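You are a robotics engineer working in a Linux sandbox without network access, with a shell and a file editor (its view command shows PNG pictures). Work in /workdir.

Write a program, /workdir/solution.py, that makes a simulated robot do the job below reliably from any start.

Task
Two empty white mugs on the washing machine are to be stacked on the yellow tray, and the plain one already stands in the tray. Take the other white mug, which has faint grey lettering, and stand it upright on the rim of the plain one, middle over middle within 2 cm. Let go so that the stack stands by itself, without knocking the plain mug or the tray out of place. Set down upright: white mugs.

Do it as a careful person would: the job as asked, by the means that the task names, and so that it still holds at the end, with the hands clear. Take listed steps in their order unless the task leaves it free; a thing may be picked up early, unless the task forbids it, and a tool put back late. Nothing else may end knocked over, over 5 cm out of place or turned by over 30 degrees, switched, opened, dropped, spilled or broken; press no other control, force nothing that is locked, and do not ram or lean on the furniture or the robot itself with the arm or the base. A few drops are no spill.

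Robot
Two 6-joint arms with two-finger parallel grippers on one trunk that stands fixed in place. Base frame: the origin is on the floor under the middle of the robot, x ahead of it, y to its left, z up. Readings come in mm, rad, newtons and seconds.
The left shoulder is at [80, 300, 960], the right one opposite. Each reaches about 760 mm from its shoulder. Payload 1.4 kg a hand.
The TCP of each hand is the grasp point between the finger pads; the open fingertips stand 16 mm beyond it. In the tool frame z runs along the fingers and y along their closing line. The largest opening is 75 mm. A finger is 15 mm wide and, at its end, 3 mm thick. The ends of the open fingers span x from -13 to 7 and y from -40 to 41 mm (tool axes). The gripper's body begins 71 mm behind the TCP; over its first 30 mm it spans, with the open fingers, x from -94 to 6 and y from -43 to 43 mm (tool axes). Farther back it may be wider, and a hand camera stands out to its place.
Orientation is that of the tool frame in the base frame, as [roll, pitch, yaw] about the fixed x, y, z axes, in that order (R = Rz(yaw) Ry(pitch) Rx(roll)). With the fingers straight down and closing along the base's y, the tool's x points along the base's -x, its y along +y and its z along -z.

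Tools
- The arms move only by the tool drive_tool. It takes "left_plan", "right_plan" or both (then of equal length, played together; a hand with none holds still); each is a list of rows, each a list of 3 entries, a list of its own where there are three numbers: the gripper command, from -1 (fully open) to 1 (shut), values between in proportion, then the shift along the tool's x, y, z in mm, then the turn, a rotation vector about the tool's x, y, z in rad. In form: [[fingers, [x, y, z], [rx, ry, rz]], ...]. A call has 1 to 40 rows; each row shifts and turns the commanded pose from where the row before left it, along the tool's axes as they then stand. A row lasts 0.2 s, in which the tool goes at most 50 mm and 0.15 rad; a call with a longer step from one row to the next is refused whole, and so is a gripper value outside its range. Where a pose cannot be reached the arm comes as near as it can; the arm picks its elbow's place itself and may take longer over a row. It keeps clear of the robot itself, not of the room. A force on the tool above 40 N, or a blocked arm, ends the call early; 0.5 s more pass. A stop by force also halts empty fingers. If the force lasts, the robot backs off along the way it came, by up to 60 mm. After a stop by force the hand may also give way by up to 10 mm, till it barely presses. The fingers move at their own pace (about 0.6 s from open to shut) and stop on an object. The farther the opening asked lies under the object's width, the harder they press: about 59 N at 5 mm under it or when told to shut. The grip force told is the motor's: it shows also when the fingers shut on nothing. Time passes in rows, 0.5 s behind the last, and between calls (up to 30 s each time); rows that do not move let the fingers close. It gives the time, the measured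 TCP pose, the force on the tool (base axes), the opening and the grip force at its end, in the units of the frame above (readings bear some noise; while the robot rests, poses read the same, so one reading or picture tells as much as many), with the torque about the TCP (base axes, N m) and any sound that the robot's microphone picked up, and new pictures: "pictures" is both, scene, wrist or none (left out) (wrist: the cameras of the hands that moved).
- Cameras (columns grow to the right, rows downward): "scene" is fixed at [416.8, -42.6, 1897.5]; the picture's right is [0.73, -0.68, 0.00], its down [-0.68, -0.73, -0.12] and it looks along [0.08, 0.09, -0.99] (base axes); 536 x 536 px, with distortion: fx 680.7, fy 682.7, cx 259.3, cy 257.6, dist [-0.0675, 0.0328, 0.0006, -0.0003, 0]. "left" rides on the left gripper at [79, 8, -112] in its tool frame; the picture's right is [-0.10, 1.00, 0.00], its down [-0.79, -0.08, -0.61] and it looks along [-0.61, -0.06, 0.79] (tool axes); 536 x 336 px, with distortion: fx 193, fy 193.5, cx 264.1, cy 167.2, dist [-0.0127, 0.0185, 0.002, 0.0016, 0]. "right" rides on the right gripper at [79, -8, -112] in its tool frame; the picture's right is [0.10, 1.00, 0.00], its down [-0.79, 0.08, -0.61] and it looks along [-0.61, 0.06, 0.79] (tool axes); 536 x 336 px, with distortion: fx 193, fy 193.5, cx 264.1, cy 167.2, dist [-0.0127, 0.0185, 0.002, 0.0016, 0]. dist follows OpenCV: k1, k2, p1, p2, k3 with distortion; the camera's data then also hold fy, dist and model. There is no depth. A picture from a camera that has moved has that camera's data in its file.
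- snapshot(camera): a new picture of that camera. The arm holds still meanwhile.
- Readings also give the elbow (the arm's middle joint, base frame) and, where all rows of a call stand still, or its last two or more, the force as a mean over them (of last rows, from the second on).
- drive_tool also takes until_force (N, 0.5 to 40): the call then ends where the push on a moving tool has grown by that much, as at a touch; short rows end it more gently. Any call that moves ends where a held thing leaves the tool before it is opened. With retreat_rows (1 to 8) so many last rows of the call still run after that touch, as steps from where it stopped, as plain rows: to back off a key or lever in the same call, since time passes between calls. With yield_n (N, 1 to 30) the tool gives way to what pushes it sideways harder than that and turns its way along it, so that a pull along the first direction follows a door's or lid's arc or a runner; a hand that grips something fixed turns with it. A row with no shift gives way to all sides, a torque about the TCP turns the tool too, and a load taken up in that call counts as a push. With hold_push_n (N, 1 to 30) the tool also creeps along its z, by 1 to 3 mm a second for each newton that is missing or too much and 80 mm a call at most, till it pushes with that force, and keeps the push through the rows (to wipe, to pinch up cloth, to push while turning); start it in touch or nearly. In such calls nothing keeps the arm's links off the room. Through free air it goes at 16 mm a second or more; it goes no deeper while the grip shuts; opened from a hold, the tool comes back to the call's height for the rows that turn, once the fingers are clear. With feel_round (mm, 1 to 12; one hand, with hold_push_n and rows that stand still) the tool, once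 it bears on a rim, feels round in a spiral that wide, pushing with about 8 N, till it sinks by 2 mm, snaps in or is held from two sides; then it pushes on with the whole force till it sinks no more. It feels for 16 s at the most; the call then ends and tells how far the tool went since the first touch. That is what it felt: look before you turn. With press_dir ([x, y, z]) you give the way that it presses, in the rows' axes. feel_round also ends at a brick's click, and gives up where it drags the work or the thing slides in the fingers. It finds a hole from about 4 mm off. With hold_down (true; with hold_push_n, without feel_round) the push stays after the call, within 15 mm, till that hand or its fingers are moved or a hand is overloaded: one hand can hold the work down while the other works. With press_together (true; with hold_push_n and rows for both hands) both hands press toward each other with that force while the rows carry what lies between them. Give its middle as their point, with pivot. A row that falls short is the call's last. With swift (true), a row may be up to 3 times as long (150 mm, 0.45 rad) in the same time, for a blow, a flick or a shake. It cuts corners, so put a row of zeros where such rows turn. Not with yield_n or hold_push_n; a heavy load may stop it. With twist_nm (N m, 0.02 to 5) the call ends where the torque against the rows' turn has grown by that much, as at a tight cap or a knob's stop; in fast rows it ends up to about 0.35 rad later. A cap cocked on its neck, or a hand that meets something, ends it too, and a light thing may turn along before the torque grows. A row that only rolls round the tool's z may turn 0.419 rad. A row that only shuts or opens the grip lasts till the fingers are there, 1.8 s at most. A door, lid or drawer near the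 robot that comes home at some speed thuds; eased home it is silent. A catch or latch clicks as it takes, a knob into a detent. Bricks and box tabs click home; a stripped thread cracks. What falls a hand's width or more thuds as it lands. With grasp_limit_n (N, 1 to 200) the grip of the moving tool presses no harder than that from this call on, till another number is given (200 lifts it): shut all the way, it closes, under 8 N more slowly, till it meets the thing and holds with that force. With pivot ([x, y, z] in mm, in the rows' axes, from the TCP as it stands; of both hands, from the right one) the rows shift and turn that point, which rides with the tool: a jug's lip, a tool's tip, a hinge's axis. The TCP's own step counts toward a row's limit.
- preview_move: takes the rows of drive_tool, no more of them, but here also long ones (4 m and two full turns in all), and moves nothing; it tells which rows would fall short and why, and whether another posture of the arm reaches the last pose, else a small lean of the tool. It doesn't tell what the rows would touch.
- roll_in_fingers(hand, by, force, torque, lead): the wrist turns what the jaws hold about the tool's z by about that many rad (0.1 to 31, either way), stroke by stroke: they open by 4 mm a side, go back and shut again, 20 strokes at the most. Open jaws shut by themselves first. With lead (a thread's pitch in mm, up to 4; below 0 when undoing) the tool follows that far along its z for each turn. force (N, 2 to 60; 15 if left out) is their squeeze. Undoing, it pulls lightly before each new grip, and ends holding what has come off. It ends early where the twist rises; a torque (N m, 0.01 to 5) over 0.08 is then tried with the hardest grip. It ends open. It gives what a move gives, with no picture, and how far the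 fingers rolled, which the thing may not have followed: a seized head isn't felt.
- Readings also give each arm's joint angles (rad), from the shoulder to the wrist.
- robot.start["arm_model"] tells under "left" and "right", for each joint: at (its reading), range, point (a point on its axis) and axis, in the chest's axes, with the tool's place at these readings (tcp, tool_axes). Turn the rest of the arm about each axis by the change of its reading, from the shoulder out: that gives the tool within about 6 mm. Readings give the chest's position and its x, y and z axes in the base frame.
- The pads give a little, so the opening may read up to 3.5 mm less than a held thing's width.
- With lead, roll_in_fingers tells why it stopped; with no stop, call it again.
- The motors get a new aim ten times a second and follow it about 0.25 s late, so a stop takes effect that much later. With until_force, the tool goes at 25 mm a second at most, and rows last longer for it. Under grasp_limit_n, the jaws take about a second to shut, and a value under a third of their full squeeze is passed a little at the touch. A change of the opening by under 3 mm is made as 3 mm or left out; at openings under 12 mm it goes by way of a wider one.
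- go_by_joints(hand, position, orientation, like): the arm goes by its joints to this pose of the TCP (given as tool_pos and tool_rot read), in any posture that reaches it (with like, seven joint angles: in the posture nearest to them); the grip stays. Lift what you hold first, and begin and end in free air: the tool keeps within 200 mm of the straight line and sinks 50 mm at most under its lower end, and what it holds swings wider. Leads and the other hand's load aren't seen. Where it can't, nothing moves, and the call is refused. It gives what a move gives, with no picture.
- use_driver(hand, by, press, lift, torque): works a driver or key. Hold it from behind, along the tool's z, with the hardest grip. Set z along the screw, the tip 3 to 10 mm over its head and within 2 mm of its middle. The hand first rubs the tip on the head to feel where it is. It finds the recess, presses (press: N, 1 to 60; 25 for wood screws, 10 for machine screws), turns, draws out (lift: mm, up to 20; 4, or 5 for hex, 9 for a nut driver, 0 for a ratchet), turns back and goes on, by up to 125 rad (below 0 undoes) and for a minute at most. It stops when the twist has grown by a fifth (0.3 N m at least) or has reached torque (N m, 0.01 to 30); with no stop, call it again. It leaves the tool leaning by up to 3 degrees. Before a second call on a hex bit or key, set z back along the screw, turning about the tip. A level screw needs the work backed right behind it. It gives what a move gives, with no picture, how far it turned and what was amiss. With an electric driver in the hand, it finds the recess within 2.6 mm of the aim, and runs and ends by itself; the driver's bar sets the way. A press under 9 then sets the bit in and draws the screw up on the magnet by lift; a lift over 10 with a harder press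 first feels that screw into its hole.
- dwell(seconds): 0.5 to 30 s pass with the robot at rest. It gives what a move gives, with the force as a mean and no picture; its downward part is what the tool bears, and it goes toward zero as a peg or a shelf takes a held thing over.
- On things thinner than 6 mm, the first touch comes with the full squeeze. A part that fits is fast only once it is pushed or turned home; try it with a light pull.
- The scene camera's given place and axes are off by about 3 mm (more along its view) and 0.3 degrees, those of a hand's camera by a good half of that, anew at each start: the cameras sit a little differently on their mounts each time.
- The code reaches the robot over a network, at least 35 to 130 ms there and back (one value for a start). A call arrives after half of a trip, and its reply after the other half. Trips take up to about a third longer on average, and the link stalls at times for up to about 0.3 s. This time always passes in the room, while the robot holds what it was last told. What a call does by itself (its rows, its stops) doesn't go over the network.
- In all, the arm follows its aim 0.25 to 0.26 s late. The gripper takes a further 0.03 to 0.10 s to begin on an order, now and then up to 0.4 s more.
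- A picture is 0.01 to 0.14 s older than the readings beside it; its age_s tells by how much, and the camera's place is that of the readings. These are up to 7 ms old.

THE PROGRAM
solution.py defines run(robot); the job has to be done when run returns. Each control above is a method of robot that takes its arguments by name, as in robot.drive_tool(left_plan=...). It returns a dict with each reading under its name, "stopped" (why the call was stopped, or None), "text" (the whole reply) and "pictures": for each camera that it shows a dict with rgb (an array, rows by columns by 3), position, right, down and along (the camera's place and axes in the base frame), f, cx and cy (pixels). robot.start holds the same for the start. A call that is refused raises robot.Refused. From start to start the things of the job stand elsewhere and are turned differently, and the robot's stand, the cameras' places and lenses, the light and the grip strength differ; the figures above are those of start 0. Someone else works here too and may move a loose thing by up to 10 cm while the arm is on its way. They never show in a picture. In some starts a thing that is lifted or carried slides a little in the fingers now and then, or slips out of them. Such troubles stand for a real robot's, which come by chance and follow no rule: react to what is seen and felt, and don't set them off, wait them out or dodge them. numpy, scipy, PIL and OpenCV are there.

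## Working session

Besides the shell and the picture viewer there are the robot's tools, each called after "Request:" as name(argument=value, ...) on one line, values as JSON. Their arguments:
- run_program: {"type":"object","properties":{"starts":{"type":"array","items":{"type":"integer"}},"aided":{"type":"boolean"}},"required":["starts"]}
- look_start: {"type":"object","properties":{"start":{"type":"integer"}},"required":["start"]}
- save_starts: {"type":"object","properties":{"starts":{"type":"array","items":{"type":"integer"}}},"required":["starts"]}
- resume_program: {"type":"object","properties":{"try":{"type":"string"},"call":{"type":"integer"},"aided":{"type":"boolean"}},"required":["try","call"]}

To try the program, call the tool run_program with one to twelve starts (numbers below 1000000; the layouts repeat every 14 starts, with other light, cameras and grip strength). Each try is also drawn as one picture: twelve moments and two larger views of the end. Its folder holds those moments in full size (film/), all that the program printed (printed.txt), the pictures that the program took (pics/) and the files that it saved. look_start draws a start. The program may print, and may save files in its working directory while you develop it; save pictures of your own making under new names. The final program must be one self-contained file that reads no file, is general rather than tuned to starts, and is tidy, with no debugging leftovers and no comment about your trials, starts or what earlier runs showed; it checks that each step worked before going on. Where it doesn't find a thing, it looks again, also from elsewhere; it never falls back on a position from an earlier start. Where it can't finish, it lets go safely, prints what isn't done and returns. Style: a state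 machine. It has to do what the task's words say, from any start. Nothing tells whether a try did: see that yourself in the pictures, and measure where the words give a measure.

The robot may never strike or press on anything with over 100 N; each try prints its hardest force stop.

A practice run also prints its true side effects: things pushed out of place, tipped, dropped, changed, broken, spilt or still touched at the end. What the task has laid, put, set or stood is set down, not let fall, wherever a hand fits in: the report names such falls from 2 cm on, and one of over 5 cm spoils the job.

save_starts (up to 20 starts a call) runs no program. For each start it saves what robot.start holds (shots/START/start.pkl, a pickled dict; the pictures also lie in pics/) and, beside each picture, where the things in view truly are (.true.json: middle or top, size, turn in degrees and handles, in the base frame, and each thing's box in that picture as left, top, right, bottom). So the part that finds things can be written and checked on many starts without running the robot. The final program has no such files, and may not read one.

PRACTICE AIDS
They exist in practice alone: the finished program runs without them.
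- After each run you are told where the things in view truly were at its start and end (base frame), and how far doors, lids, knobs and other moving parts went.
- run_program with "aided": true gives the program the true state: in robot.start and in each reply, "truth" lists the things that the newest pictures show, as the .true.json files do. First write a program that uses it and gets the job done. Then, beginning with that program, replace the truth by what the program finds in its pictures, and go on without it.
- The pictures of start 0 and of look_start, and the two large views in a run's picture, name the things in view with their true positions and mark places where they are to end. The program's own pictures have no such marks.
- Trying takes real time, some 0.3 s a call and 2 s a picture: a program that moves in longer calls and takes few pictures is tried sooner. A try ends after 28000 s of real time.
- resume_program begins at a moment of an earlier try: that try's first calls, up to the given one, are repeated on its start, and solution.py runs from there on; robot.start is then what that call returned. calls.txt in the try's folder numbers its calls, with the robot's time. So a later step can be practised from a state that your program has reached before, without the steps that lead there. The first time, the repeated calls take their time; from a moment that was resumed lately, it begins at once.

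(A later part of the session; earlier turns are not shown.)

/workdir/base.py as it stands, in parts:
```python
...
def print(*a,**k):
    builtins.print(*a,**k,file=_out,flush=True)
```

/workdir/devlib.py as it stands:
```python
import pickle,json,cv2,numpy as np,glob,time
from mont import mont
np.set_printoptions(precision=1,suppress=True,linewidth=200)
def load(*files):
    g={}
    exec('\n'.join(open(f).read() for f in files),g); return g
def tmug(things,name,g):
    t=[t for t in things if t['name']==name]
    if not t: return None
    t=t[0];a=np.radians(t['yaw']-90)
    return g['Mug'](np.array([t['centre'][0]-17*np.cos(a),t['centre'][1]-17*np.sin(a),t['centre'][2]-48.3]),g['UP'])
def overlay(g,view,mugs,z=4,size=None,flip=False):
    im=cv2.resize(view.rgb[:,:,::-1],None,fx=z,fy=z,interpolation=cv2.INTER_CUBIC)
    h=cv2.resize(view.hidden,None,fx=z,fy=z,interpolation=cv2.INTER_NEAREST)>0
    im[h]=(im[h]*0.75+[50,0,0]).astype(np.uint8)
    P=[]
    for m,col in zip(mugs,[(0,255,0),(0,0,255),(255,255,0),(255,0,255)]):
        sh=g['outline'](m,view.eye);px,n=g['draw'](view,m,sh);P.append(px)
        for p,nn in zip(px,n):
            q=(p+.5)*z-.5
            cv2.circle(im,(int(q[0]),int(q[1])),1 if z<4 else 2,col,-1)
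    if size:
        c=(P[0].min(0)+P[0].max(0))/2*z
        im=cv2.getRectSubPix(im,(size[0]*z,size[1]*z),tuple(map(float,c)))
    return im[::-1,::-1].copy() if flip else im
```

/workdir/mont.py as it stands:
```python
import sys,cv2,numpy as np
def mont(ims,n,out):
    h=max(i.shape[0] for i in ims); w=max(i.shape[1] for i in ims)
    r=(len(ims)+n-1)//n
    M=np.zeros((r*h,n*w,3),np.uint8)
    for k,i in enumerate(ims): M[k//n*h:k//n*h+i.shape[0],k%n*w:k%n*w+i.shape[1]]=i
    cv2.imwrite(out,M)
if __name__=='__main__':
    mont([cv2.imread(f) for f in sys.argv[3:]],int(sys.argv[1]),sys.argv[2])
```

Request:
run_program(starts=[54,55,56,57,58,59,60,61,62,64,67,70], aided=true)

```text
start 54: the program ran to its end; ended at 51 s after 44 calls; force stops 0; side effects: none; picture: runs/024_start54/film.png
truly, at the start (base frame, mm): wrapped mug blank middle [508.0, -48.0, 898.0], turned 90.0 degrees; plain mug middle [517.0, 130.0, 902.0], turned 90.0 degrees; washing machine soap drawer middle [417.0, 236.0, 770.0], slid to 0.0 (shut 0.0, open 200.0); washing machine start button middle [334.0, -205.0, 760.0], slid to -0.0 (shut 0.0, open 2.0); finished work tray middle [500.0, 130.0, 865.0], turned -180.0 degrees; washing machine power button middle [334.0, -100.0, 760.0], slid to -0.0 (shut 0.0, open 2.0); washing machine program dial middle [326.0, 55.0, 776.0], turned to -0.0 degrees (shut 0.0, open 315.0); lint roller middle [470.0, 600.0, 876.0], turned 100.0 degrees; fabric softener middle [710.0, 170.0, 981.0], turned -100.0 degrees; laundry detergent middle [690.0, -70.0, 991.0], turned -90.0 degrees; lid middle [710.0, 170.0, 1098.0], turned -100.0 degrees; lid middle [690.0, -70.0, 1116.0], turned -90.0 degrees
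truly, at the end (base frame, mm): wrapped mug blank middle [517.0, 133.0, 999.0], turned 101.0 degrees; plain mug middle [517.0, 130.0, 902.0], turned 90.0 degrees; washing machine soap drawer middle [417.0, 236.0, 770.0], slid to 0.0 (shut 0.0, open 200.0); washing machine start button middle [334.0, -205.0, 760.0], slid to -0.0 (shut 0.0, open 2.0); finished work tray middle [500.0, 130.0, 865.0], turned -180.0 degrees; washing machine power button middle [334.0, -100.0, 760.0], slid to -0.0 (shut 0.0, open 2.0); washing machine program dial middle [326.0, 55.0, 776.0], turned to -0.0 degrees (shut 0.0, open 315.0); fabric softener middle [710.0, 170.0, 981.0], turned -100.0 degrees; lid middle [710.0, 170.0, 1098.0], turned -100.0 degrees
truly, parts that move: washing machine soap drawer slides from 0 (shut) to 200 (open) mm: 0 at the start, 0 to 0 on the way, 0 at the end; washing machine start button slides from 0 (shut) to 2 (open) mm: -0 at the start, -0 to -0 on the way, -0 at the end; washing machine power button slides from 0 (shut) to 2 (open) mm: -0 at the start, -0 to -0 on the way, -0 at the end; washing machine program dial turns from 0 (shut) to 315 (open) degrees: -0 at the start, -0 to -0 on the way, -0 at the end
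Done: the mug stands on the plain one, 0 mm from its middle.

start 55: the program ran to its end; ended at 52 s after 41 calls; force stops 0; side effects: none; picture: runs/024_start55/film.png
truly, at the start (base frame, mm): wrapped mug blank middle [419.0, -178.0, 898.0], turned 90.0 degrees; plain mug middle [517.0, 80.0, 902.0], turned 90.0 degrees; washing machine start button middle [334.0, -255.0, 760.0], slid to -0.0 (shut 0.0, open 2.0); washing machine soap drawer middle [417.0, 186.0, 770.0], slid to 0.0 (shut 0.0, open 200.0); washing machine power button middle [334.0, -150.0, 760.0], slid to -0.0 (shut 0.0, open 2.0); finished work tray middle [500.0, 80.0, 865.0], turned -180.0 degrees; lint roller middle [470.0, 550.0, 876.0], turned 100.0 degrees; washing machine program dial middle [326.0, 5.0, 776.0], turned to -0.0 degrees (shut 0.0, open 315.0); laundry detergent middle [690.0, -120.0, 991.0], turned -90.0 degrees; fabric softener middle [710.0, 120.0, 981.0], turned -100.0 degrees; lid middle [690.0, -120.0, 1116.0], turned -90.0 degrees; lid middle [710.0, 120.0, 1098.0], turned -100.0 degrees
truly, at the end (base frame, mm): wrapped mug blank middle [517.0, 83.0, 999.0], turned 98.0 degrees; plain mug middle [517.0, 80.0, 902.0], turned 90.0 degrees; washing machine start button middle [334.0, -255.0, 760.0], slid to -0.0 (shut 0.0, open 2.0); tumble dryer start button middle [314.0, 385.0, 760.0], slid to -0.0 (shut 0.0, open 2.0); washing machine power button middle [334.0, -150.0, 760.0], slid to -0.0 (shut 0.0, open 2.0); washing machine soap drawer middle [417.0, 186.0, 770.0], slid to 0.0 (shut 0.0, open 200.0); lint roller middle [470.0, 550.0, 876.0], turned 100.0 degrees; finished work tray middle [500.0, 80.0, 865.0], turned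 180.0 degrees; washing machine program dial middle [326.0, 5.0, 776.0], turned to -0.0 degrees (shut 0.0, open 315.0); laundry detergent middle [690.0, -120.0, 991.0], turned -90.0 degrees; lid middle [690.0, -120.0, 1116.0], turned -90.0 degrees
truly, parts that move: washing machine start button slides from 0 (shut) to 2 (open) mm: -0 at the start, -0 to -0 on the way, -0 at the end; washing machine soap drawer slides from 0 (shut) to 200 (open) mm: 0 at the start, 0 to 0 on the way, 0 at the end; washing machine power button slides from 0 (shut) to 2 (open) mm: -0 at the start, -0 to -0 on the way, -0 at the end; washing machine program dial turns from 0 (shut) to 315 (open) degrees: -0 at the start, -0 to -0 on the way, -0 at the end; tumble dryer start button slides from 0 (shut) to 2 (open) mm: -0 at the start, -0 to -0 on the way, -0 at the end
Done: the mug stands on the plain one, 1 mm from its middle.

start 56: the program ran to its end; ended at 56 s after 44 calls; force stops 0; side effects: none; picture: runs/024_start56/film.png
truly, at the start (base frame, mm): wrapped mug blank middle [582.0, -97.0, 898.0], turned 90.0 degrees; plain mug middle [617.0, 130.0, 902.0], turned 90.0 degrees; washing machine start button middle [434.0, -205.0, 760.0], slid to -0.0 (shut 0.0, open 2.0); washing machine soap drawer middle [517.0, 236.0, 770.0], slid to 0.0 (shut 0.0, open 200.0); tumble dryer start button middle [414.0, 435.0, 760.0], slid to -0.0 (shut 0.0, open 2.0); washing machine power button middle [434.0, -100.0, 760.0], slid to -0.0 (shut 0.0, open 2.0); finished work tray middle [600.0, 130.0, 865.0], turned -180.0 degrees; washing machine program dial middle [426.0, 55.0, 776.0], turned to -0.0 degrees (shut 0.0, open 315.0); tumble dryer power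 button middle [414.0, 540.0, 760.0], slid to -0.0 (shut 0.0, open 2.0); lint roller middle [570.0, 600.0, 876.0], turned 100.0 degrees; fabric softener middle [810.0, 170.0, 981.0], turned -100.0 degrees
truly, at the end (base frame, mm): wrapped mug blank middle [616.0, 138.0, 999.0], turned 116.0 degrees; plain mug middle [617.0, 130.0, 902.0], turned 90.0 degrees; washing machine start button middle [434.0, -205.0, 760.0], slid to -0.0 (shut 0.0, open 2.0); washing machine soap drawer middle [517.0, 236.0, 770.0], slid to 0.0 (shut 0.0, open 200.0); washing machine power button middle [434.0, -100.0, 760.0], slid to -0.0 (shut 0.0, open 2.0); washing machine program dial middle [426.0, 55.0, 776.0], turned to -0.0 degrees (shut 0.0, open 315.0); finished work tray middle [600.0, 130.0, 865.0], turned 180.0 degrees; lint roller middle [570.0, 600.0, 876.0], turned 100.0 degrees
truly, parts that move: washing machine start button slides from 0 (shut) to 2 (open) mm: -0 at the start, -0 to -0 on the way, -0 at the end; washing machine soap drawer slides from 0 (shut) to 200 (open) mm: 0 at the start, 0 to 0 on the way, 0 at the end; tumble dryer start button slides from 0 (shut) to 2 (open) mm: -0 at the start, -0 to -0 on the way, -0 at the end; washing machine power button slides from 0 (shut) to 2 (open) mm: -0 at the start, -0 to -0 on the way, -0 at the end; washing machine program dial turns from 0 (shut) to 315 (open) degrees: -0 at the start, -0 to -0 on the way, -0 at the end; tumble dryer power button slides from 0 (shut) to 2 (open) mm: -0 at the start, -0 to -0 on the way, -0 at the end
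Done: the mug stands on the plain one, 2 mm from its middle.

start 57: the program ran to its end; ended at 145 s after 117 calls; force stops 0; side effects: none; picture: runs/024_start57/film.png
truly, at the start (base frame, mm): wrapped mug blank middle [484.0, -225.0, 898.0], turned 90.0 degrees; plain mug middle [517.0, 80.0, 902.0], turned 90.0 degrees; washing machine start button middle [334.0, -255.0, 760.0], slid to -0.0 (shut 0.0, open 2.0); washing machine soap drawer middle [417.0, 186.0, 770.0], slid to 0.0 (shut 0.0, open 200.0); tumble dryer start button middle [314.0, 385.0, 760.0], slid to -0.0 (shut 0.0, open 2.0); washing machine power button middle [334.0, -150.0, 760.0], slid to -0.0 (shut 0.0, open 2.0); finished work tray middle [500.0, 80.0, 865.0], turned -180.0 degrees; tumble dryer power button middle [314.0, 490.0, 760.0], slid to -0.0 (shut 0.0, open 2.0); lint roller middle [470.0, 550.0, 876.0], turned 100.0 degrees; washing machine program dial middle [326.0, 5.0, 776.0], turned to -0.0 degrees (shut 0.0, open 315.0); fabric softener middle [710.0, 120.0, 981.0], turned -100.0 degrees; lid middle [710.0, 120.0, 1098.0], turned -100.0 degrees; laundry detergent middle [690.0, -120.0, 991.0], turned -90.0 degrees
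truly, at the end (base frame, mm): wrapped mug blank middle [520.0, 74.0, 999.0], turned 73.0 degrees; plain mug middle [517.0, 80.0, 902.0], turned 90.0 degrees; washing machine start button middle [334.0, -255.0, 760.0], slid to -0.0 (shut 0.0, open 2.0); washing machine soap drawer middle [417.0, 186.0, 770.0], slid to 0.0 (shut 0.0, open 200.0); washing machine power button middle [334.0, -150.0, 760.0], slid to -0.0 (shut 0.0, open 2.0); finished work tray middle [500.0, 80.0, 865.0], turned -180.0 degrees; washing machine program dial middle [326.0, 5.0, 776.0], turned to -0.0 degrees (shut 0.0, open 315.0); laundry detergent middle [690.0, -120.0, 991.0], turned -90.0 degrees
truly, parts that move: washing machine start button slides from 0 (shut) to 2 (open) mm: -0 at the start, -0 to -0 on the way, -0 at the end; washing machine soap drawer slides from 0 (shut) to 200 (open) mm: 0 at the start, 0 to 0 on the way, 0 at the end; tumble dryer start button slides from 0 (shut) to 2 (open) mm: -0 at the start, -0 to -0 on the way, -0 at the end; washing machine power button slides from 0 (shut) to 2 (open) mm: -0 at the start, -0 to -0 on the way, -0 at the end; tumble dryer power button slides from 0 (shut) to 2 (open) mm: -0 at the start, -0 to -0 on the way, -0 at the end; washing machine program dial turns from 0 (shut) to 315 (open) degrees: -0 at the start, -0 to -0 on the way, -0 at the end
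Setback: the mug was lost from its place as the fingers came down
Setback: the mug slid too far in the fingers as it was lifted
Done: the mug stands on the plain one, 5 mm from its middle.

start 58: the program ran to its end; ended at 65 s after 46 calls; force stops 0; side effects: detergent was pushed out of place; picture: runs/024_start58/film.png
truly, at the start (base frame, mm): wrapped mug blank middle [562.0, -200.0, 898.0], turned 90.0 degrees; plain mug middle [517.0, 130.0, 902.0], turned 90.0 degrees; washing machine soap drawer middle [417.0, 236.0, 770.0], slid to 0.0 (shut 0.0, open 200.0); washing machine start button middle [334.0, -205.0, 760.0], slid to -0.0 (shut 0.0, open 2.0); finished work tray middle [500.0, 130.0, 865.0], turned -180.0 degrees; washing machine power button middle [334.0, -100.0, 760.0], slid to -0.0 (shut 0.0, open 2.0); washing machine program dial middle [326.0, 55.0, 776.0], turned to -0.0 degrees (shut 0.0, open 315.0); lint roller middle [470.0, 600.0, 876.0], turned 100.0 degrees; fabric softener middle [710.0, 170.0, 981.0], turned -100.0 degrees; laundry detergent middle [690.0, -70.0, 991.0], turned -90.0 degrees; lid middle [710.0, 170.0, 1098.0], turned -100.0 degrees; lid middle [690.0, -70.0, 1116.0], turned -90.0 degrees
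truly, at the end (base frame, mm): wrapped mug blank middle [514.0, 136.0, 999.0], turned 130.0 degrees; plain mug middle [517.0, 130.0, 902.0], turned 90.0 degrees; washing machine soap drawer middle [417.0, 236.0, 770.0], slid to 0.0 (shut 0.0, open 200.0); washing machine start button middle [334.0, -205.0, 760.0], slid to -0.0 (shut 0.0, open 2.0); finished work tray middle [500.0, 130.0, 865.0], turned -180.0 degrees; washing machine power button middle [334.0, -100.0, 760.0], slid to -0.0 (shut 0.0, open 2.0); washing machine program dial middle [326.0, 55.0, 776.0], turned to -0.0 degrees (shut 0.0, open 315.0); lint roller middle [470.0, 600.0, 876.0], turned 100.0 degrees; fabric softener middle [710.0, 173.0, 981.0], turned -99.0 degrees; lid middle [710.0, 173.0, 1098.0], turned -99.0 degrees
truly, parts that move: washing machine soap drawer slides from 0 (shut) to 200 (open) mm: 0 at the start, 0 to 0 on the way, 0 at the end; washing machine start button slides from 0 (shut) to 2 (open) mm: -0 at the start, -0 to -0 on the way, -0 at the end; washing machine power button slides from 0 (shut) to 2 (open) mm: -0 at the start, -0 to -0 on the way, -0 at the end; washing machine program dial turns from 0 (shut) to 315 (open) degrees: -0 at the start, -0 to -0 on the way, -0 at the end
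Setback: the mug was lost from its place as the fingers came down
Done: the mug stands on the plain one, 5 mm from its middle.

start 59: the program ran to its end; ended at 85 s after 61 calls; force stops 0; side effects: none; picture: runs/024_start59/film.png
truly, at the start (base frame, mm): wrapped mug blank middle [591.0, -67.0, 898.0], turned 90.0 degrees; plain mug middle [567.0, 130.0, 902.0], turned 90.0 degrees; washing machine soap drawer middle [467.0, 236.0, 770.0], slid to 0.0 (shut 0.0, open 200.0); washing machine start button middle [384.0, -205.0, 760.0], slid to -0.0 (shut 0.0, open 2.0); tumble dryer start button middle [364.0, 435.0, 760.0], slid to -0.0 (shut 0.0, open 2.0); finished work tray middle [550.0, 130.0, 865.0], turned -180.0 degrees; washing machine power button middle [384.0, -100.0, 760.0], slid to -0.0 (shut 0.0, open 2.0); washing machine program dial middle [376.0, 55.0, 776.0], turned to -0.0 degrees (shut 0.0, open 315.0); tumble dryer power button middle [364.0, 540.0, 760.0], slid to -0.0 (shut 0.0, open 2.0); lint roller middle [520.0, 600.0, 876.0], turned 100.0 degrees; fabric softener middle [760.0, 170.0, 981.0], turned -100.0 degrees; laundry detergent middle [740.0, -70.0, 991.0], turned -90.0 degrees; lid middle [760.0, 170.0, 1098.0], turned -100.0 degrees
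truly, at the end (base frame, mm): wrapped mug blank middle [568.0, 131.0, 999.0], turned 87.0 degrees; plain mug middle [567.0, 130.0, 902.0], turned 90.0 degrees; washing machine start button middle [384.0, -205.0, 760.0], slid to -0.0 (shut 0.0, open 2.0); washing machine soap drawer middle [467.0, 236.0, 770.0], slid to 0.0 (shut 0.0, open 200.0); washing machine power button middle [384.0, -100.0, 760.0], slid to -0.0 (shut 0.0, open 2.0); finished work tray middle [550.0, 130.0, 865.0], turned 180.0 degrees; washing machine program dial middle [376.0, 55.0, 776.0], turned to -0.0 degrees (shut 0.0, open 315.0); lint roller middle [520.0, 600.0, 876.0], turned 100.0 degrees
truly, parts that move: washing machine soap drawer slides from 0 (shut) to 200 (open) mm: 0 at the start, 0 to 0 on the way, 0 at the end; washing machine start button slides from 0 (shut) to 2 (open) mm: -0 at the start, -0 to -0 on the way, -0 at the end; tumble dryer start button slides from 0 (shut) to 2 (open) mm: -0 at the start, -0 to -0 on the way, -0 at the end; washing machine power button slides from 0 (shut) to 2 (open) mm: -0 at the start, -0 to -0 on the way, -0 at the end; washing machine program dial turns from 0 (shut) to 315 (open) degrees: -0 at the start, -0 to -0 on the way, -0 at the end; tumble dryer power button slides from 0 (shut) to 2 (open) mm: -0 at the start, -0 to -0 on the way, -0 at the end
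Setback: the arm halted (stopped in row 7 (left hand): the held thing left the tool; the commanded pose is now the measured one)
Done: the mug stands on the plain one, 2 mm from its middle.

start 60: the program ran to its end; ended at 58 s after 45 calls; force stops 0; side effects: none; picture: runs/024_start60/film.png
truly, at the start (base frame, mm): wrapped mug blank middle [399.0, -141.0, 898.0], turned 90.0 degrees; plain mug middle [517.0, 130.0, 902.0], turned 90.0 degrees; washing machine soap drawer middle [417.0, 236.0, 770.0], slid to 0.0 (shut 0.0, open 200.0); washing machine start button middle [334.0, -205.0, 760.0], slid to -0.0 (shut 0.0, open 2.0); finished work tray middle [500.0, 130.0, 865.0], turned -180.0 degrees; washing machine power button middle [334.0, -100.0, 760.0], slid to -0.0 (shut 0.0, open 2.0); washing machine program dial middle [326.0, 55.0, 776.0], turned to -0.0 degrees (shut 0.0, open 315.0); tumble dryer power button middle [314.0, 540.0, 760.0], slid to -0.0 (shut 0.0, open 2.0); lint roller middle [470.0, 600.0, 876.0], turned 100.0 degrees; fabric softener middle [710.0, 170.0, 981.0], turned -100.0 degrees; laundry detergent middle [690.0, -70.0, 991.0], turned -90.0 degrees; lid middle [710.0, 170.0, 1098.0], turned -100.0 degrees; lid middle [690.0, -70.0, 1116.0], turned -90.0 degrees
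truly, at the end (base frame, mm): wrapped mug blank middle [518.0, 128.0, 999.0], turned 84.0 degrees; plain mug middle [517.0, 130.0, 902.0], turned 90.0 degrees; washing machine soap drawer middle [417.0, 236.0, 770.0], slid to 0.0 (shut 0.0, open 200.0); washing machine start button middle [334.0, -205.0, 760.0], slid to -0.0 (shut 0.0, open 2.0); finished work tray middle [500.0, 130.0, 865.0], turned -180.0 degrees; washing machine power button middle [334.0, -100.0, 760.0], slid to -0.0 (shut 0.0, open 2.0); washing machine program dial middle [326.0, 55.0, 776.0], turned to -0.0 degrees (shut 0.0, open 315.0); fabric softener middle [710.0, 170.0, 981.0], turned -100.0 degrees; lid middle [710.0, 170.0, 1098.0], turned -100.0 degrees
truly, parts that move: washing machine soap drawer slides from 0 (shut) to 200 (open) mm: 0 at the start, 0 to 0 on the way, 0 at the end; washing machine start button slides from 0 (shut) to 2 (open) mm: -0 at the start, -0 to -0 on the way, -0 at the end; washing machine power button slides from 0 (shut) to 2 (open) mm: -0 at the start, -0 to -0 on the way, -0 at the end; washing machine program dial turns from 0 (shut) to 315 (open) degrees: -0 at the start, -0 to -0 on the way, -0 at the end; tumble dryer power button slides from 0 (shut) to 2 (open) mm: -0 at the start, -0 to -0 on the way, -0 at the end; tumble dryer start button slides from 0 (shut) to 2 (open) mm: -0 at the start, -0 to -0 on the way, -0 at the end
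Done: the mug stands on the plain one, 1 mm from its middle.

start 61: the program ran to its end; ended at 62 s after 44 calls; force stops 0; side effects: none; picture: runs/024_start61/film.png
truly, at the start (base frame, mm): wrapped mug blank middle [480.0, -152.0, 898.0], turned 90.0 degrees; plain mug middle [517.0, 130.0, 902.0], turned 90.0 degrees; washing machine soap drawer middle [417.0, 236.0, 770.0], slid to 0.0 (shut 0.0, open 200.0); washing machine start button middle [334.0, -205.0, 760.0], slid to -0.0 (shut 0.0, open 2.0); finished work tray middle [500.0, 130.0, 865.0], turned -180.0 degrees; washing machine power button middle [334.0, -100.0, 760.0], slid to -0.0 (shut 0.0, open 2.0); washing machine program dial middle [326.0, 55.0, 776.0], turned to -0.0 degrees (shut 0.0, open 315.0); lint roller middle [470.0, 600.0, 876.0], turned 100.0 degrees; fabric softener middle [710.0, 170.0, 981.0], turned -100.0 degrees; laundry detergent middle [690.0, -70.0, 991.0], turned -90.0 degrees; lid middle [710.0, 170.0, 1098.0], turned -100.0 degrees; tumble dryer program dial middle [306.0, 695.0, 776.0], turned to -0.0 degrees (shut 0.0, open 315.0); lid middle [690.0, -70.0, 1116.0], turned -90.0 degrees
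truly, at the end (base frame, mm): wrapped mug blank middle [517.0, 132.0, 999.0], turned 107.0 degrees; plain mug middle [517.0, 130.0, 902.0], turned 90.0 degrees; washing machine start button middle [334.0, -205.0, 760.0], slid to -0.0 (shut 0.0, open 2.0); washing machine soap drawer middle [417.0, 236.0, 770.0], slid to 0.0 (shut 0.0, open 200.0); finished work tray middle [500.0, 130.0, 865.0], turned -180.0 degrees; washing machine power button middle [334.0, -100.0, 760.0], slid to -0.0 (shut 0.0, open 2.0); washing machine program dial middle [326.0, 55.0, 776.0], turned to -0.0 degrees (shut 0.0, open 315.0); lint roller middle [470.0, 600.0, 876.0], turned 100.0 degrees; fabric softener middle [710.0, 170.0, 981.0], turned -100.0 degrees; tumble dryer program dial middle [306.0, 695.0, 776.0], turned to -0.0 degrees (shut 0.0, open 315.0); lid middle [710.0, 170.0, 1098.0], turned -100.0 degrees
truly, parts that move: washing machine soap drawer slides from 0 (shut) to 200 (open) mm: 0 at the start, 0 to 0 on the way, 0 at the end; washing machine start button slides from 0 (shut) to 2 (open) mm: -0 at the start, -0 to -0 on the way, -0 at the end; washing machine power button slides from 0 (shut) to 2 (open) mm: -0 at the start, -0 to -0 on the way, -0 at the end; washing machine program dial turns from 0 (shut) to 315 (open) degrees: -0 at the start, -0 to -0 on the way, -0 at the end; tumble dryer program dial turns from 0 (shut) to 315 (open) degrees: -0 at the start, -0 to -0 on the way, -0 at the end
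Setback: the hand's camera did not find the mug where it had been seen
Done: the mug stands on the plain one, 4 mm from its middle.

start 62: the program ran to its end; ended at 110 s after 88 calls; force stops 0; side effects: none; picture: runs/024_start62/film.png
truly, at the start (base frame, mm): wrapped mug blank middle [535.0, -192.0, 898.0], turned 90.0 degrees; plain mug middle [517.0, 130.0, 902.0], turned 90.0 degrees; washing machine soap drawer middle [417.0, 236.0, 770.0], slid to 0.0 (shut 0.0, open 200.0); washing machine start button middle [334.0, -205.0, 760.0], slid to -0.0 (shut 0.0, open 2.0); finished work tray middle [500.0, 130.0, 865.0], turned -180.0 degrees; washing machine power button middle [334.0, -100.0, 760.0], slid to -0.0 (shut 0.0, open 2.0); washing machine program dial middle [326.0, 55.0, 776.0], turned to -0.0 degrees (shut 0.0, open 315.0); lint roller middle [470.0, 600.0, 876.0], turned 100.0 degrees; fabric softener middle [710.0, 170.0, 981.0], turned -100.0 degrees; laundry detergent middle [690.0, -70.0, 991.0], turned -90.0 degrees; lid middle [710.0, 170.0, 1098.0], turned -100.0 degrees; lid middle [690.0, -70.0, 1116.0], turned -90.0 degrees
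truly, at the end (base frame, mm): wrapped mug blank middle [515.0, 127.0, 999.0], turned 89.0 degrees; plain mug middle [517.0, 130.0, 902.0], turned 90.0 degrees; washing machine start button middle [334.0, -205.0, 760.0], slid to -0.0 (shut 0.0, open 2.0); washing machine soap drawer middle [417.0, 236.0, 770.0], slid to 0.0 (shut 0.0, open 200.0); finished work tray middle [500.0, 130.0, 865.0], turned -180.0 degrees; washing machine power button middle [334.0, -100.0, 760.0], slid to -0.0 (shut 0.0, open 2.0); washing machine program dial middle [326.0, 55.0, 776.0], turned to -0.0 degrees (shut 0.0, open 315.0); fabric softener middle [710.0, 170.0, 981.0], turned -100.0 degrees; lid middle [710.0, 170.0, 1098.0], turned -100.0 degrees
truly, parts that move: washing machine soap drawer slides from 0 (shut) to 200 (open) mm: 0 at the start, 0 to 0 on the way, 0 at the end; washing machine start button slides from 0 (shut) to 2 (open) mm: -0 at the start, -0 to -0 on the way, -0 at the end; washing machine power button slides from 0 (shut) to 2 (open) mm: -0 at the start, -0 to -0 on the way, -0 at the end; washing machine program dial turns from 0 (shut) to 315 (open) degrees: -0 at the start, -0 to -0 on the way, -0 at the end; tumble dryer start button slides from 0 (shut) to 2 (open) mm: -0 at the start, -0 to -0 on the way, -0 at the end
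Setback: the mug was lost from its place as the fingers came down
Done: the mug stands on the plain one, 3 mm from its middle.

start 64: the program ran to its end; ended at 69 s after 52 calls; force stops 0; side effects: none; picture: runs/024_start64/film.png
truly, at the start (base frame, mm): wrapped mug blank middle [546.0, -137.0, 898.0], turned 90.0 degrees; plain mug middle [567.0, 80.0, 902.0], turned 90.0 degrees; washing machine start button middle [384.0, -255.0, 760.0], slid to -0.0 (shut 0.0, open 2.0); tumble dryer start button middle [364.0, 385.0, 760.0], slid to -0.0 (shut 0.0, open 2.0); washing machine soap drawer middle [467.0, 186.0, 770.0], slid to 0.0 (shut 0.0, open 200.0); washing machine power button middle [384.0, -150.0, 760.0], slid to -0.0 (shut 0.0, open 2.0); tumble dryer power button middle [364.0, 490.0, 760.0], slid to -0.0 (shut 0.0, open 2.0); finished work tray middle [550.0, 80.0, 865.0], turned -180.0 degrees; washing machine program dial middle [376.0, 5.0, 776.0], turned to -0.0 degrees (shut 0.0, open 315.0); lint roller middle [520.0, 550.0, 876.0], turned 100.0 degrees; laundry detergent middle [740.0, -120.0, 991.0], turned -90.0 degrees; fabric softener middle [760.0, 120.0, 981.0], turned -100.0 degrees
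truly, at the end (base frame, mm): wrapped mug blank middle [567.0, 89.0, 999.0], turned 116.0 degrees; plain mug middle [567.0, 80.0, 902.0], turned 90.0 degrees; washing machine start button middle [384.0, -255.0, 760.0], slid to -0.0 (shut 0.0, open 2.0); washing machine power button middle [384.0, -150.0, 760.0], slid to -0.0 (shut 0.0, open 2.0); washing machine soap drawer middle [467.0, 186.0, 770.0], slid to 0.0 (shut 0.0, open 200.0); lint roller middle [520.0, 550.0, 876.0], turned 100.0 degrees; finished work tray middle [550.0, 80.0, 865.0], turned -180.0 degrees; washing machine program dial middle [376.0, 5.0, 776.0], turned to -0.0 degrees (shut 0.0, open 315.0)
truly, parts that move: washing machine start button slides from 0 (shut) to 2 (open) mm: -0 at the start, -0 to -0 on the way, -0 at the end; tumble dryer start button slides from 0 (shut) to 2 (open) mm: -0 at the start, -0 to -0 on the way, -0 at the end; washing machine soap drawer slides from 0 (shut) to 200 (open) mm: 0 at the start, 0 to 0 on the way, 0 at the end; washing machine power button slides from 0 (shut) to 2 (open) mm: -0 at the start, -0 to -0 on the way, -0 at the end; tumble dryer power button slides from 0 (shut) to 2 (open) mm: -0 at the start, -0 to -0 on the way, -0 at the end; washing machine program dial turns from 0 (shut) to 315 (open) degrees: -0 at the start, -0 to -0 on the way, -0 at the end
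Setback: the hand's camera did not find the mug where it had been seen
Done: the mug stands on the plain one, 2 mm from its middle.

start 67: the program ran to its end; ended at 154 s after 124 calls; force stops 0; side effects: none; picture: runs/024_start67/film.png
truly, at the start (base frame, mm): wrapped mug blank middle [572.0, -87.0, 898.0], turned 90.0 degrees; plain mug middle [617.0, 180.0, 902.0], turned 90.0 degrees; washing machine soap drawer middle [517.0, 286.0, 770.0], slid to 0.0 (shut 0.0, open 200.0); washing machine start button middle [434.0, -155.0, 760.0], slid to -0.0 (shut 0.0, open 2.0); tumble dryer start button middle [414.0, 485.0, 760.0], slid to -0.0 (shut 0.0, open 2.0); washing machine program dial middle [426.0, 105.0, 776.0], turned to -0.0 degrees (shut 0.0, open 315.0); finished work tray middle [600.0, 180.0, 865.0], turned -180.0 degrees; washing machine power button middle [434.0, -50.0, 760.0], slid to -0.0 (shut 0.0, open 2.0); tumble dryer power button middle [414.0, 590.0, 760.0], slid to -0.0 (shut 0.0, open 2.0); lint roller middle [570.0, 650.0, 876.0], turned 100.0 degrees; fabric softener middle [810.0, 220.0, 981.0], turned -100.0 degrees
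truly, at the end (base frame, mm): wrapped mug blank middle [595.0, 188.0, 999.0], turned 106.0 degrees; plain mug middle [597.0, 181.0, 902.0], turned 88.0 degrees; washing machine soap drawer middle [517.0, 286.0, 770.0], slid to 0.0 (shut 0.0, open 200.0); washing machine start button middle [434.0, -155.0, 760.0], slid to -0.0 (shut 0.0, open 2.0); washing machine program dial middle [426.0, 105.0, 776.0], turned to -0.0 degrees (shut 0.0, open 315.0); finished work tray middle [582.0, 183.0, 865.0], turned 180.0 degrees; washing machine power button middle [434.0, -50.0, 760.0], slid to -0.0 (shut 0.0, open 2.0)
truly, parts that move: washing machine soap drawer slides from 0 (shut) to 200 (open) mm: 0 at the start, 0 to 0 on the way, 0 at the end; washing machine start button slides from 0 (shut) to 2 (open) mm: -0 at the start, -0 to -0 on the way, -0 at the end; tumble dryer start button slides from 0 (shut) to 2 (open) mm: -0 at the start, -0 to -0 on the way, -0 at the end; washing machine program dial turns from 0 (shut) to 315 (open) degrees: -0 at the start, -0 to -0 on the way, -0 at the end; washing machine power button slides from 0 (shut) to 2 (open) mm: -0 at the start, -0 to -0 on the way, -0 at the end; tumble dryer power button slides from 0 (shut) to 2 (open) mm: -0 at the start, -0 to -0 on the way, -0 at the end
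Setback: the mug was not seen to lie well in the fingers
Done: the mug stands on the plain one, 3 mm from its middle.

start 70: the program ran to its end; ended at 70 s after 54 calls; force stops 0; side effects: none; picture: runs/024_start70/film.png
truly, at the start (base frame, mm): wrapped mug blank middle [582.0, -97.0, 898.0], turned 90.0 degrees; plain mug middle [617.0, 130.0, 902.0], turned 90.0 degrees; washing machine start button middle [434.0, -205.0, 760.0], slid to -0.0 (shut 0.0, open 2.0); washing machine soap drawer middle [517.0, 236.0, 770.0], slid to 0.0 (shut 0.0, open 200.0); tumble dryer start button middle [414.0, 435.0, 760.0], slid to -0.0 (shut 0.0, open 2.0); washing machine power button middle [434.0, -100.0, 760.0], slid to -0.0 (shut 0.0, open 2.0); finished work tray middle [600.0, 130.0, 865.0], turned -180.0 degrees; washing machine program dial middle [426.0, 55.0, 776.0], turned to -0.0 degrees (shut 0.0, open 315.0); tumble dryer power button middle [414.0, 540.0, 760.0], slid to -0.0 (shut 0.0, open 2.0); lint roller middle [570.0, 600.0, 876.0], turned 100.0 degrees; fabric softener middle [810.0, 170.0, 981.0], turned -100.0 degrees
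truly, at the end (base frame, mm): wrapped mug blank middle [618.0, 139.0, 999.0], turned 116.0 degrees; plain mug middle [617.0, 130.0, 902.0], turned 90.0 degrees; washing machine start button middle [434.0, -205.0, 760.0], slid to -0.0 (shut 0.0, open 2.0); washing machine soap drawer middle [517.0, 236.0, 770.0], slid to 0.0 (shut 0.0, open 200.0); washing machine power button middle [434.0, -100.0, 760.0], slid to -0.0 (shut 0.0, open 2.0); washing machine program dial middle [426.0, 55.0, 776.0], turned to -0.0 degrees (shut 0.0, open 315.0); finished work tray middle [600.0, 130.0, 865.0], turned 180.0 degrees; lint roller middle [570.0, 600.0, 876.0], turned 100.0 degrees
truly, parts that move: washing machine start button slides from 0 (shut) to 2 (open) mm: -0 at the start, -0 to -0 on the way, -0 at the end; washing machine soap drawer slides from 0 (shut) to 200 (open) mm: 0 at the start, 0 to 0 on the way, 0 at the end; tumble dryer start button slides from 0 (shut) to 2 (open) mm: -0 at the start, -0 to -0 on the way, -0 at the end; washing machine power button slides from 0 (shut) to 2 (open) mm: -0 at the start, -0 to -0 on the way, -0 at the end; washing machine program dial turns from 0 (shut) to 315 (open) degrees: -0 at the start, -0 to -0 on the way, -0 at the end; tumble dryer power button slides from 0 (shut) to 2 (open) mm: -0 at the start, -0 to -0 on the way, -0 at the end
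Setback: the mug was lost from its place as the fingers came down
Done: the mug stands on the plain one, 3 mm from its middle.
```

```bash
cd /workdir && head -52 runs/024_start58/out.txt | cut -c1-175; python3 - <<'EOF'
from devlib import *
L=pickle.load(open('runs/024_start58/log.pkl','rb'))
for i,e in enumerate(L):
    print(i,e['cam'],e['state'],[(t['name'][:9],t['centre'],t['yaw']) for t in e['truth'] if 'deterg' in t['name'] or 'soften' in t['name']])
EOF
```

```text
STATE clear_view
   mv l 1.8 [ 312.3  330.1 1004.2] lag [-2.3  0.3  0.8] [-0.3 -0.2  0.1] F [ 2.  -1.5  1.7] w 74.9 slack 158  
   mv r 3.7 [ 313.  -331.1 1006.6] lag [-3.1  0.8 -1.6] [0.1 0.6 0.1] F [2.8 0.4 1.7] w 74.9 slack 158  
STATE survey
   pic 0 scene  wrapp [545 -200 850] yaw 0 tilt 0 plain [500 130 854] yaw 0 tilt 0
   survey [509.4 127.5 850. ] [ 555.2 -205.2  850. ]
STATE plan
   plan handle 3 [505.4 -74.4 850. ] right -1 [56.   6.2 22.2]
STATE approach
   mv r 10.4 [ 511.  -246.8 1009.4] lag [ 0.7  0.2 -2. ] [-0.1  0.2 -0.1] F [4.2 0.  1.9] w 44.1 slack 81  
   pic 1 right  wrapp [545 -200 850] yaw 0 tilt 0 plain [500 130 854] yaw 0 tilt 0
   fit hand [ 540.8 -194.3  841.2] d [-14.4  10.9  -8.8] lean [ 3.1 -2.4] match 0.69 seen 0.98
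STATE straddle
   mv r 12.6 [ 539.7 -238.1  961.7] lag [4.1 0.5 0.4] [ 0.5 -0.3  0. ] F [-6.8  0.3 -1.3] w 44.1 slack 71  
   pic 2 right  wrapp [644 -205 850] yaw 3 tilt 0 plain [500 130 854] yaw 0 tilt 0
   fit hand [ 545.7 -217.1  808. ] d [  4.9 -22.8 -33.2] lean [10.2 -2.2] match 0.31 seen 0.88
SETBACK the mug was lost from its place as the fingers came down
STATE withdraw
   mv r 17.5 [ 494.8 -244.6  997.9] lag [-0.5 -0.8  2.7] [-0.  -0.8  0.3] F [3.5 0.6 1.4] w 44.1 slack 161  
   mv r 19.6 [ 309.  -331.1 1004.2] lag [0.4 0.5 3.5] [-0.  -0.1  0.1] F [ 1.   1.  -0.6] w 44.1 slack 158  
STATE survey
   pic 3 scene  wrapp [644 -205 850] yaw 3 tilt 0 plain [500 130 854] yaw 0 tilt 0
   survey [509.3 127.5 850. ] [ 655.5 -210.5  850. ]
STATE plan
   plan handle 12 [508.2 128.1 951. ] right -1 [30.   4.7 40. ]
STATE approach
   mv r 24.3 [ 611.5 -250.3 1036.3] lag [ 1.3 -0.5 -8. ] [0.1 0.7 0.1] F [4.5 0.3 3.3] w 44.1 slack 101  
   pic 4 right  wrapp [644 -205 850] yaw 3 tilt 0 plain [500 130 854] yaw 0 tilt 0
   fit hand [ 641.  -191.5  838.9] d [-14.5  19.  -11.1] lean [ 3.4 -4.1] match 0.76 seen 0.61
STATE straddle
   mv r 26.8 [ 638.7 -240.2  967.8] lag [ 4.8 -0.1  0.3] [ 0.4 -0.1  0. ] F [-6.4  0.5 -1.3] w 44.1 slack 87  
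   mv r 28.0 [ 644.9 -238.6  979.3] lag [ 2.  -0.6 -2.9] [ 0.5  0.3 -0.2] F [-5.2  0.3 -0.9] w 44.1 slack 83  
   pic 5 right  wrapp [644 -205 850] yaw 3 tilt 0 plain [500 130 854] yaw 0 tilt 0
   fit hand [ 643.8 -195.4  840.3] d [ 2.9 -3.9  1.4] lean [ 3.3 -4. ] match 0.78 seen 0.67
   straddle miss [-9.1  0.1 49.5]
   mv r 30.2 [ 652.2 -239.   946.2] lag [ 1.4 -1.3 -7.4] [ 0.4  0.7 -0.2] F [1.3 0.7 1.8] w 44.1 slack 90  
   mv r 31.4 [ 651.9 -239.3  943.1] lag [ 1.1 -1.8 -8.7] [ 0.3  0.9 -0.2] F [0.8 1.1 2.1] w 44.1 slack 91  
   pic 6 right  wrapp [644 -205 850] yaw 3 tilt 0 plain [500 130 854] yaw 0 tilt 0
   fit hand [ 645.6 -198.2  840.3] d [ 1.8 -2.8 -0. ] lean [ 3.5 -4. ] match 0.78 seen 0.72
   straddle miss [-4.2  2.1 13.3]
   mv r 33.2 [ 654.7 -241.4  925.2] lag [ 2.5 -2.  -4.1] [ 0.2  0.3 -0. ] F [-3.4 -0.2  0.6] w 44.1 slack 90  
   mv r 34.2 [ 655.5 -242.2  926.7] lag [ 3.2 -1.3 -1. ] [-0.  -0.2  0.1] F [-4.8  0.5 -0.6] w 44.1 slack 90  
   mv r 35.3 [ 656.2 -241.8  927.9] lag [ 3.1 -0.9  0.9] [-0.2 -0.4  0.4] F [-4.   0.6 -0.6] w 44.1 slack 90  
   mv r 36.3 [ 656.4 -241.7  928.3] lag [ 2.9 -0.6  2.4] [-0.2 -0.5  0.2] F [-2.7  0.5 -0.8] w 44.1 slack 90  
   pic 7 right  wrapp [644 -205 850] yaw 3 tilt 0 plain [500 130 854] yaw 0 tilt 0
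   fit hand [ 646.1 -198.7  840.7] d [ 0.5 -0.5  0.4] lean [ 3.6 -3.9] match 0.70 seen 0.80
   straddle miss [-0.3  0.2 -1.9]
   bias [  9.4 -11.7   9.3] [ 3.6 -3.9]
STATE pinch
   mv r 38.4 [ 657.2 -242.   928.7] lag [ 2.1 -0.3  2. ] [ 0.1 -0.3  0.2] F [-0.8 -0.  -0.2] w 7.3 slack 90  
   pic 8 right  wrapp [643 -206 851] yaw 5 tilt 1 plain [500 130 854] yaw 0 tilt 0
   fit hand [ 645.8 -198.7  841.4] d [-1.4  0.8  0.5] lean [ 3.4 -4.8] match 0.69 seen 0.80
0 scene survey [('fabric so', [710.0, 170.0, 981.0], -100.0)]
1 right approach [('laundry d', [690.0, -70.0, 991.0], -90.0), ('fabric so', [710.0, 170.0, 981.0], -100.0)]
2 right straddle [('laundry d', [690.0, -70.0, 991.0], -90.0), ('fabric so', [710.0, 170.0, 981.0], -100.0)]
3 scene survey [('fabric so', [710.0, 170.0, 981.0], -100.0)]
4 right approach [('laundry d', [690.0, -70.0, 991.0], -90.0), ('fabric so', [710.0, 170.0, 981.0], -100.0)]
5 right straddle [('laundry d', [690.0, -70.0, 991.0], -90.0), ('fabric so', [710.0, 170.0, 981.0], -100.0)]
6 right straddle [('laundry d', [690.0, -70.0, 991.0], -90.0), ('fabric so', [710.0, 170.0, 981.0], -100.0)]
7 right straddle [('laundry d', [690.0, -70.0, 991.0], -90.0), ('fabric so', [710.0, 170.0, 981.0], -100.0)]
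8 right pinch [('laundry d', [690.0, -70.0, 991.0], -90.0), ('fabric so', [710.0, 170.0, 981.0], -100.0)]
9 right lift [('laundry d', [690.0, -70.0, 991.0], -90.0), ('fabric so', [710.0, 170.0, 981.0], -100.0)]
10 right carry [('laundry d', [690.0, -70.0, 991.0], -90.0), ('fabric so', [710.0, 170.0, 981.0], -100.0)]
11 right align [('laundry d', [691.0, 54.0, 991.0], -147.0), ('fabric so', [710.0, 173.0, 981.0], -99.0)]
12 scene align [('laundry d', [691.0, 54.0, 991.0], -147.0), ('fabric so', [710.0, 173.0, 981.0], -99.0)]
13 right align [('laundry d', [691.0, 54.0, 991.0], -147.0), ('fabric so', [710.0, 173.0, 981.0], -99.0)]
14 scene align [('laundry d', [691.0, 54.0, 991.0], -147.0), ('fabric so', [710.0, 173.0, 981.0], -99.0)]
15 right lower [('laundry d', [691.0, 54.0, 991.0], -147.0), ('fabric so', [710.0, 173.0, 981.0], -99.0)]
16 scene lower [('laundry d', [691.0, 54.0, 991.0], -147.0), ('fabric so', [710.0, 173.0, 981.0], -99.0)]
17 scene survey [('fabric so', [710.0, 173.0, 981.0], -99.0)]
```

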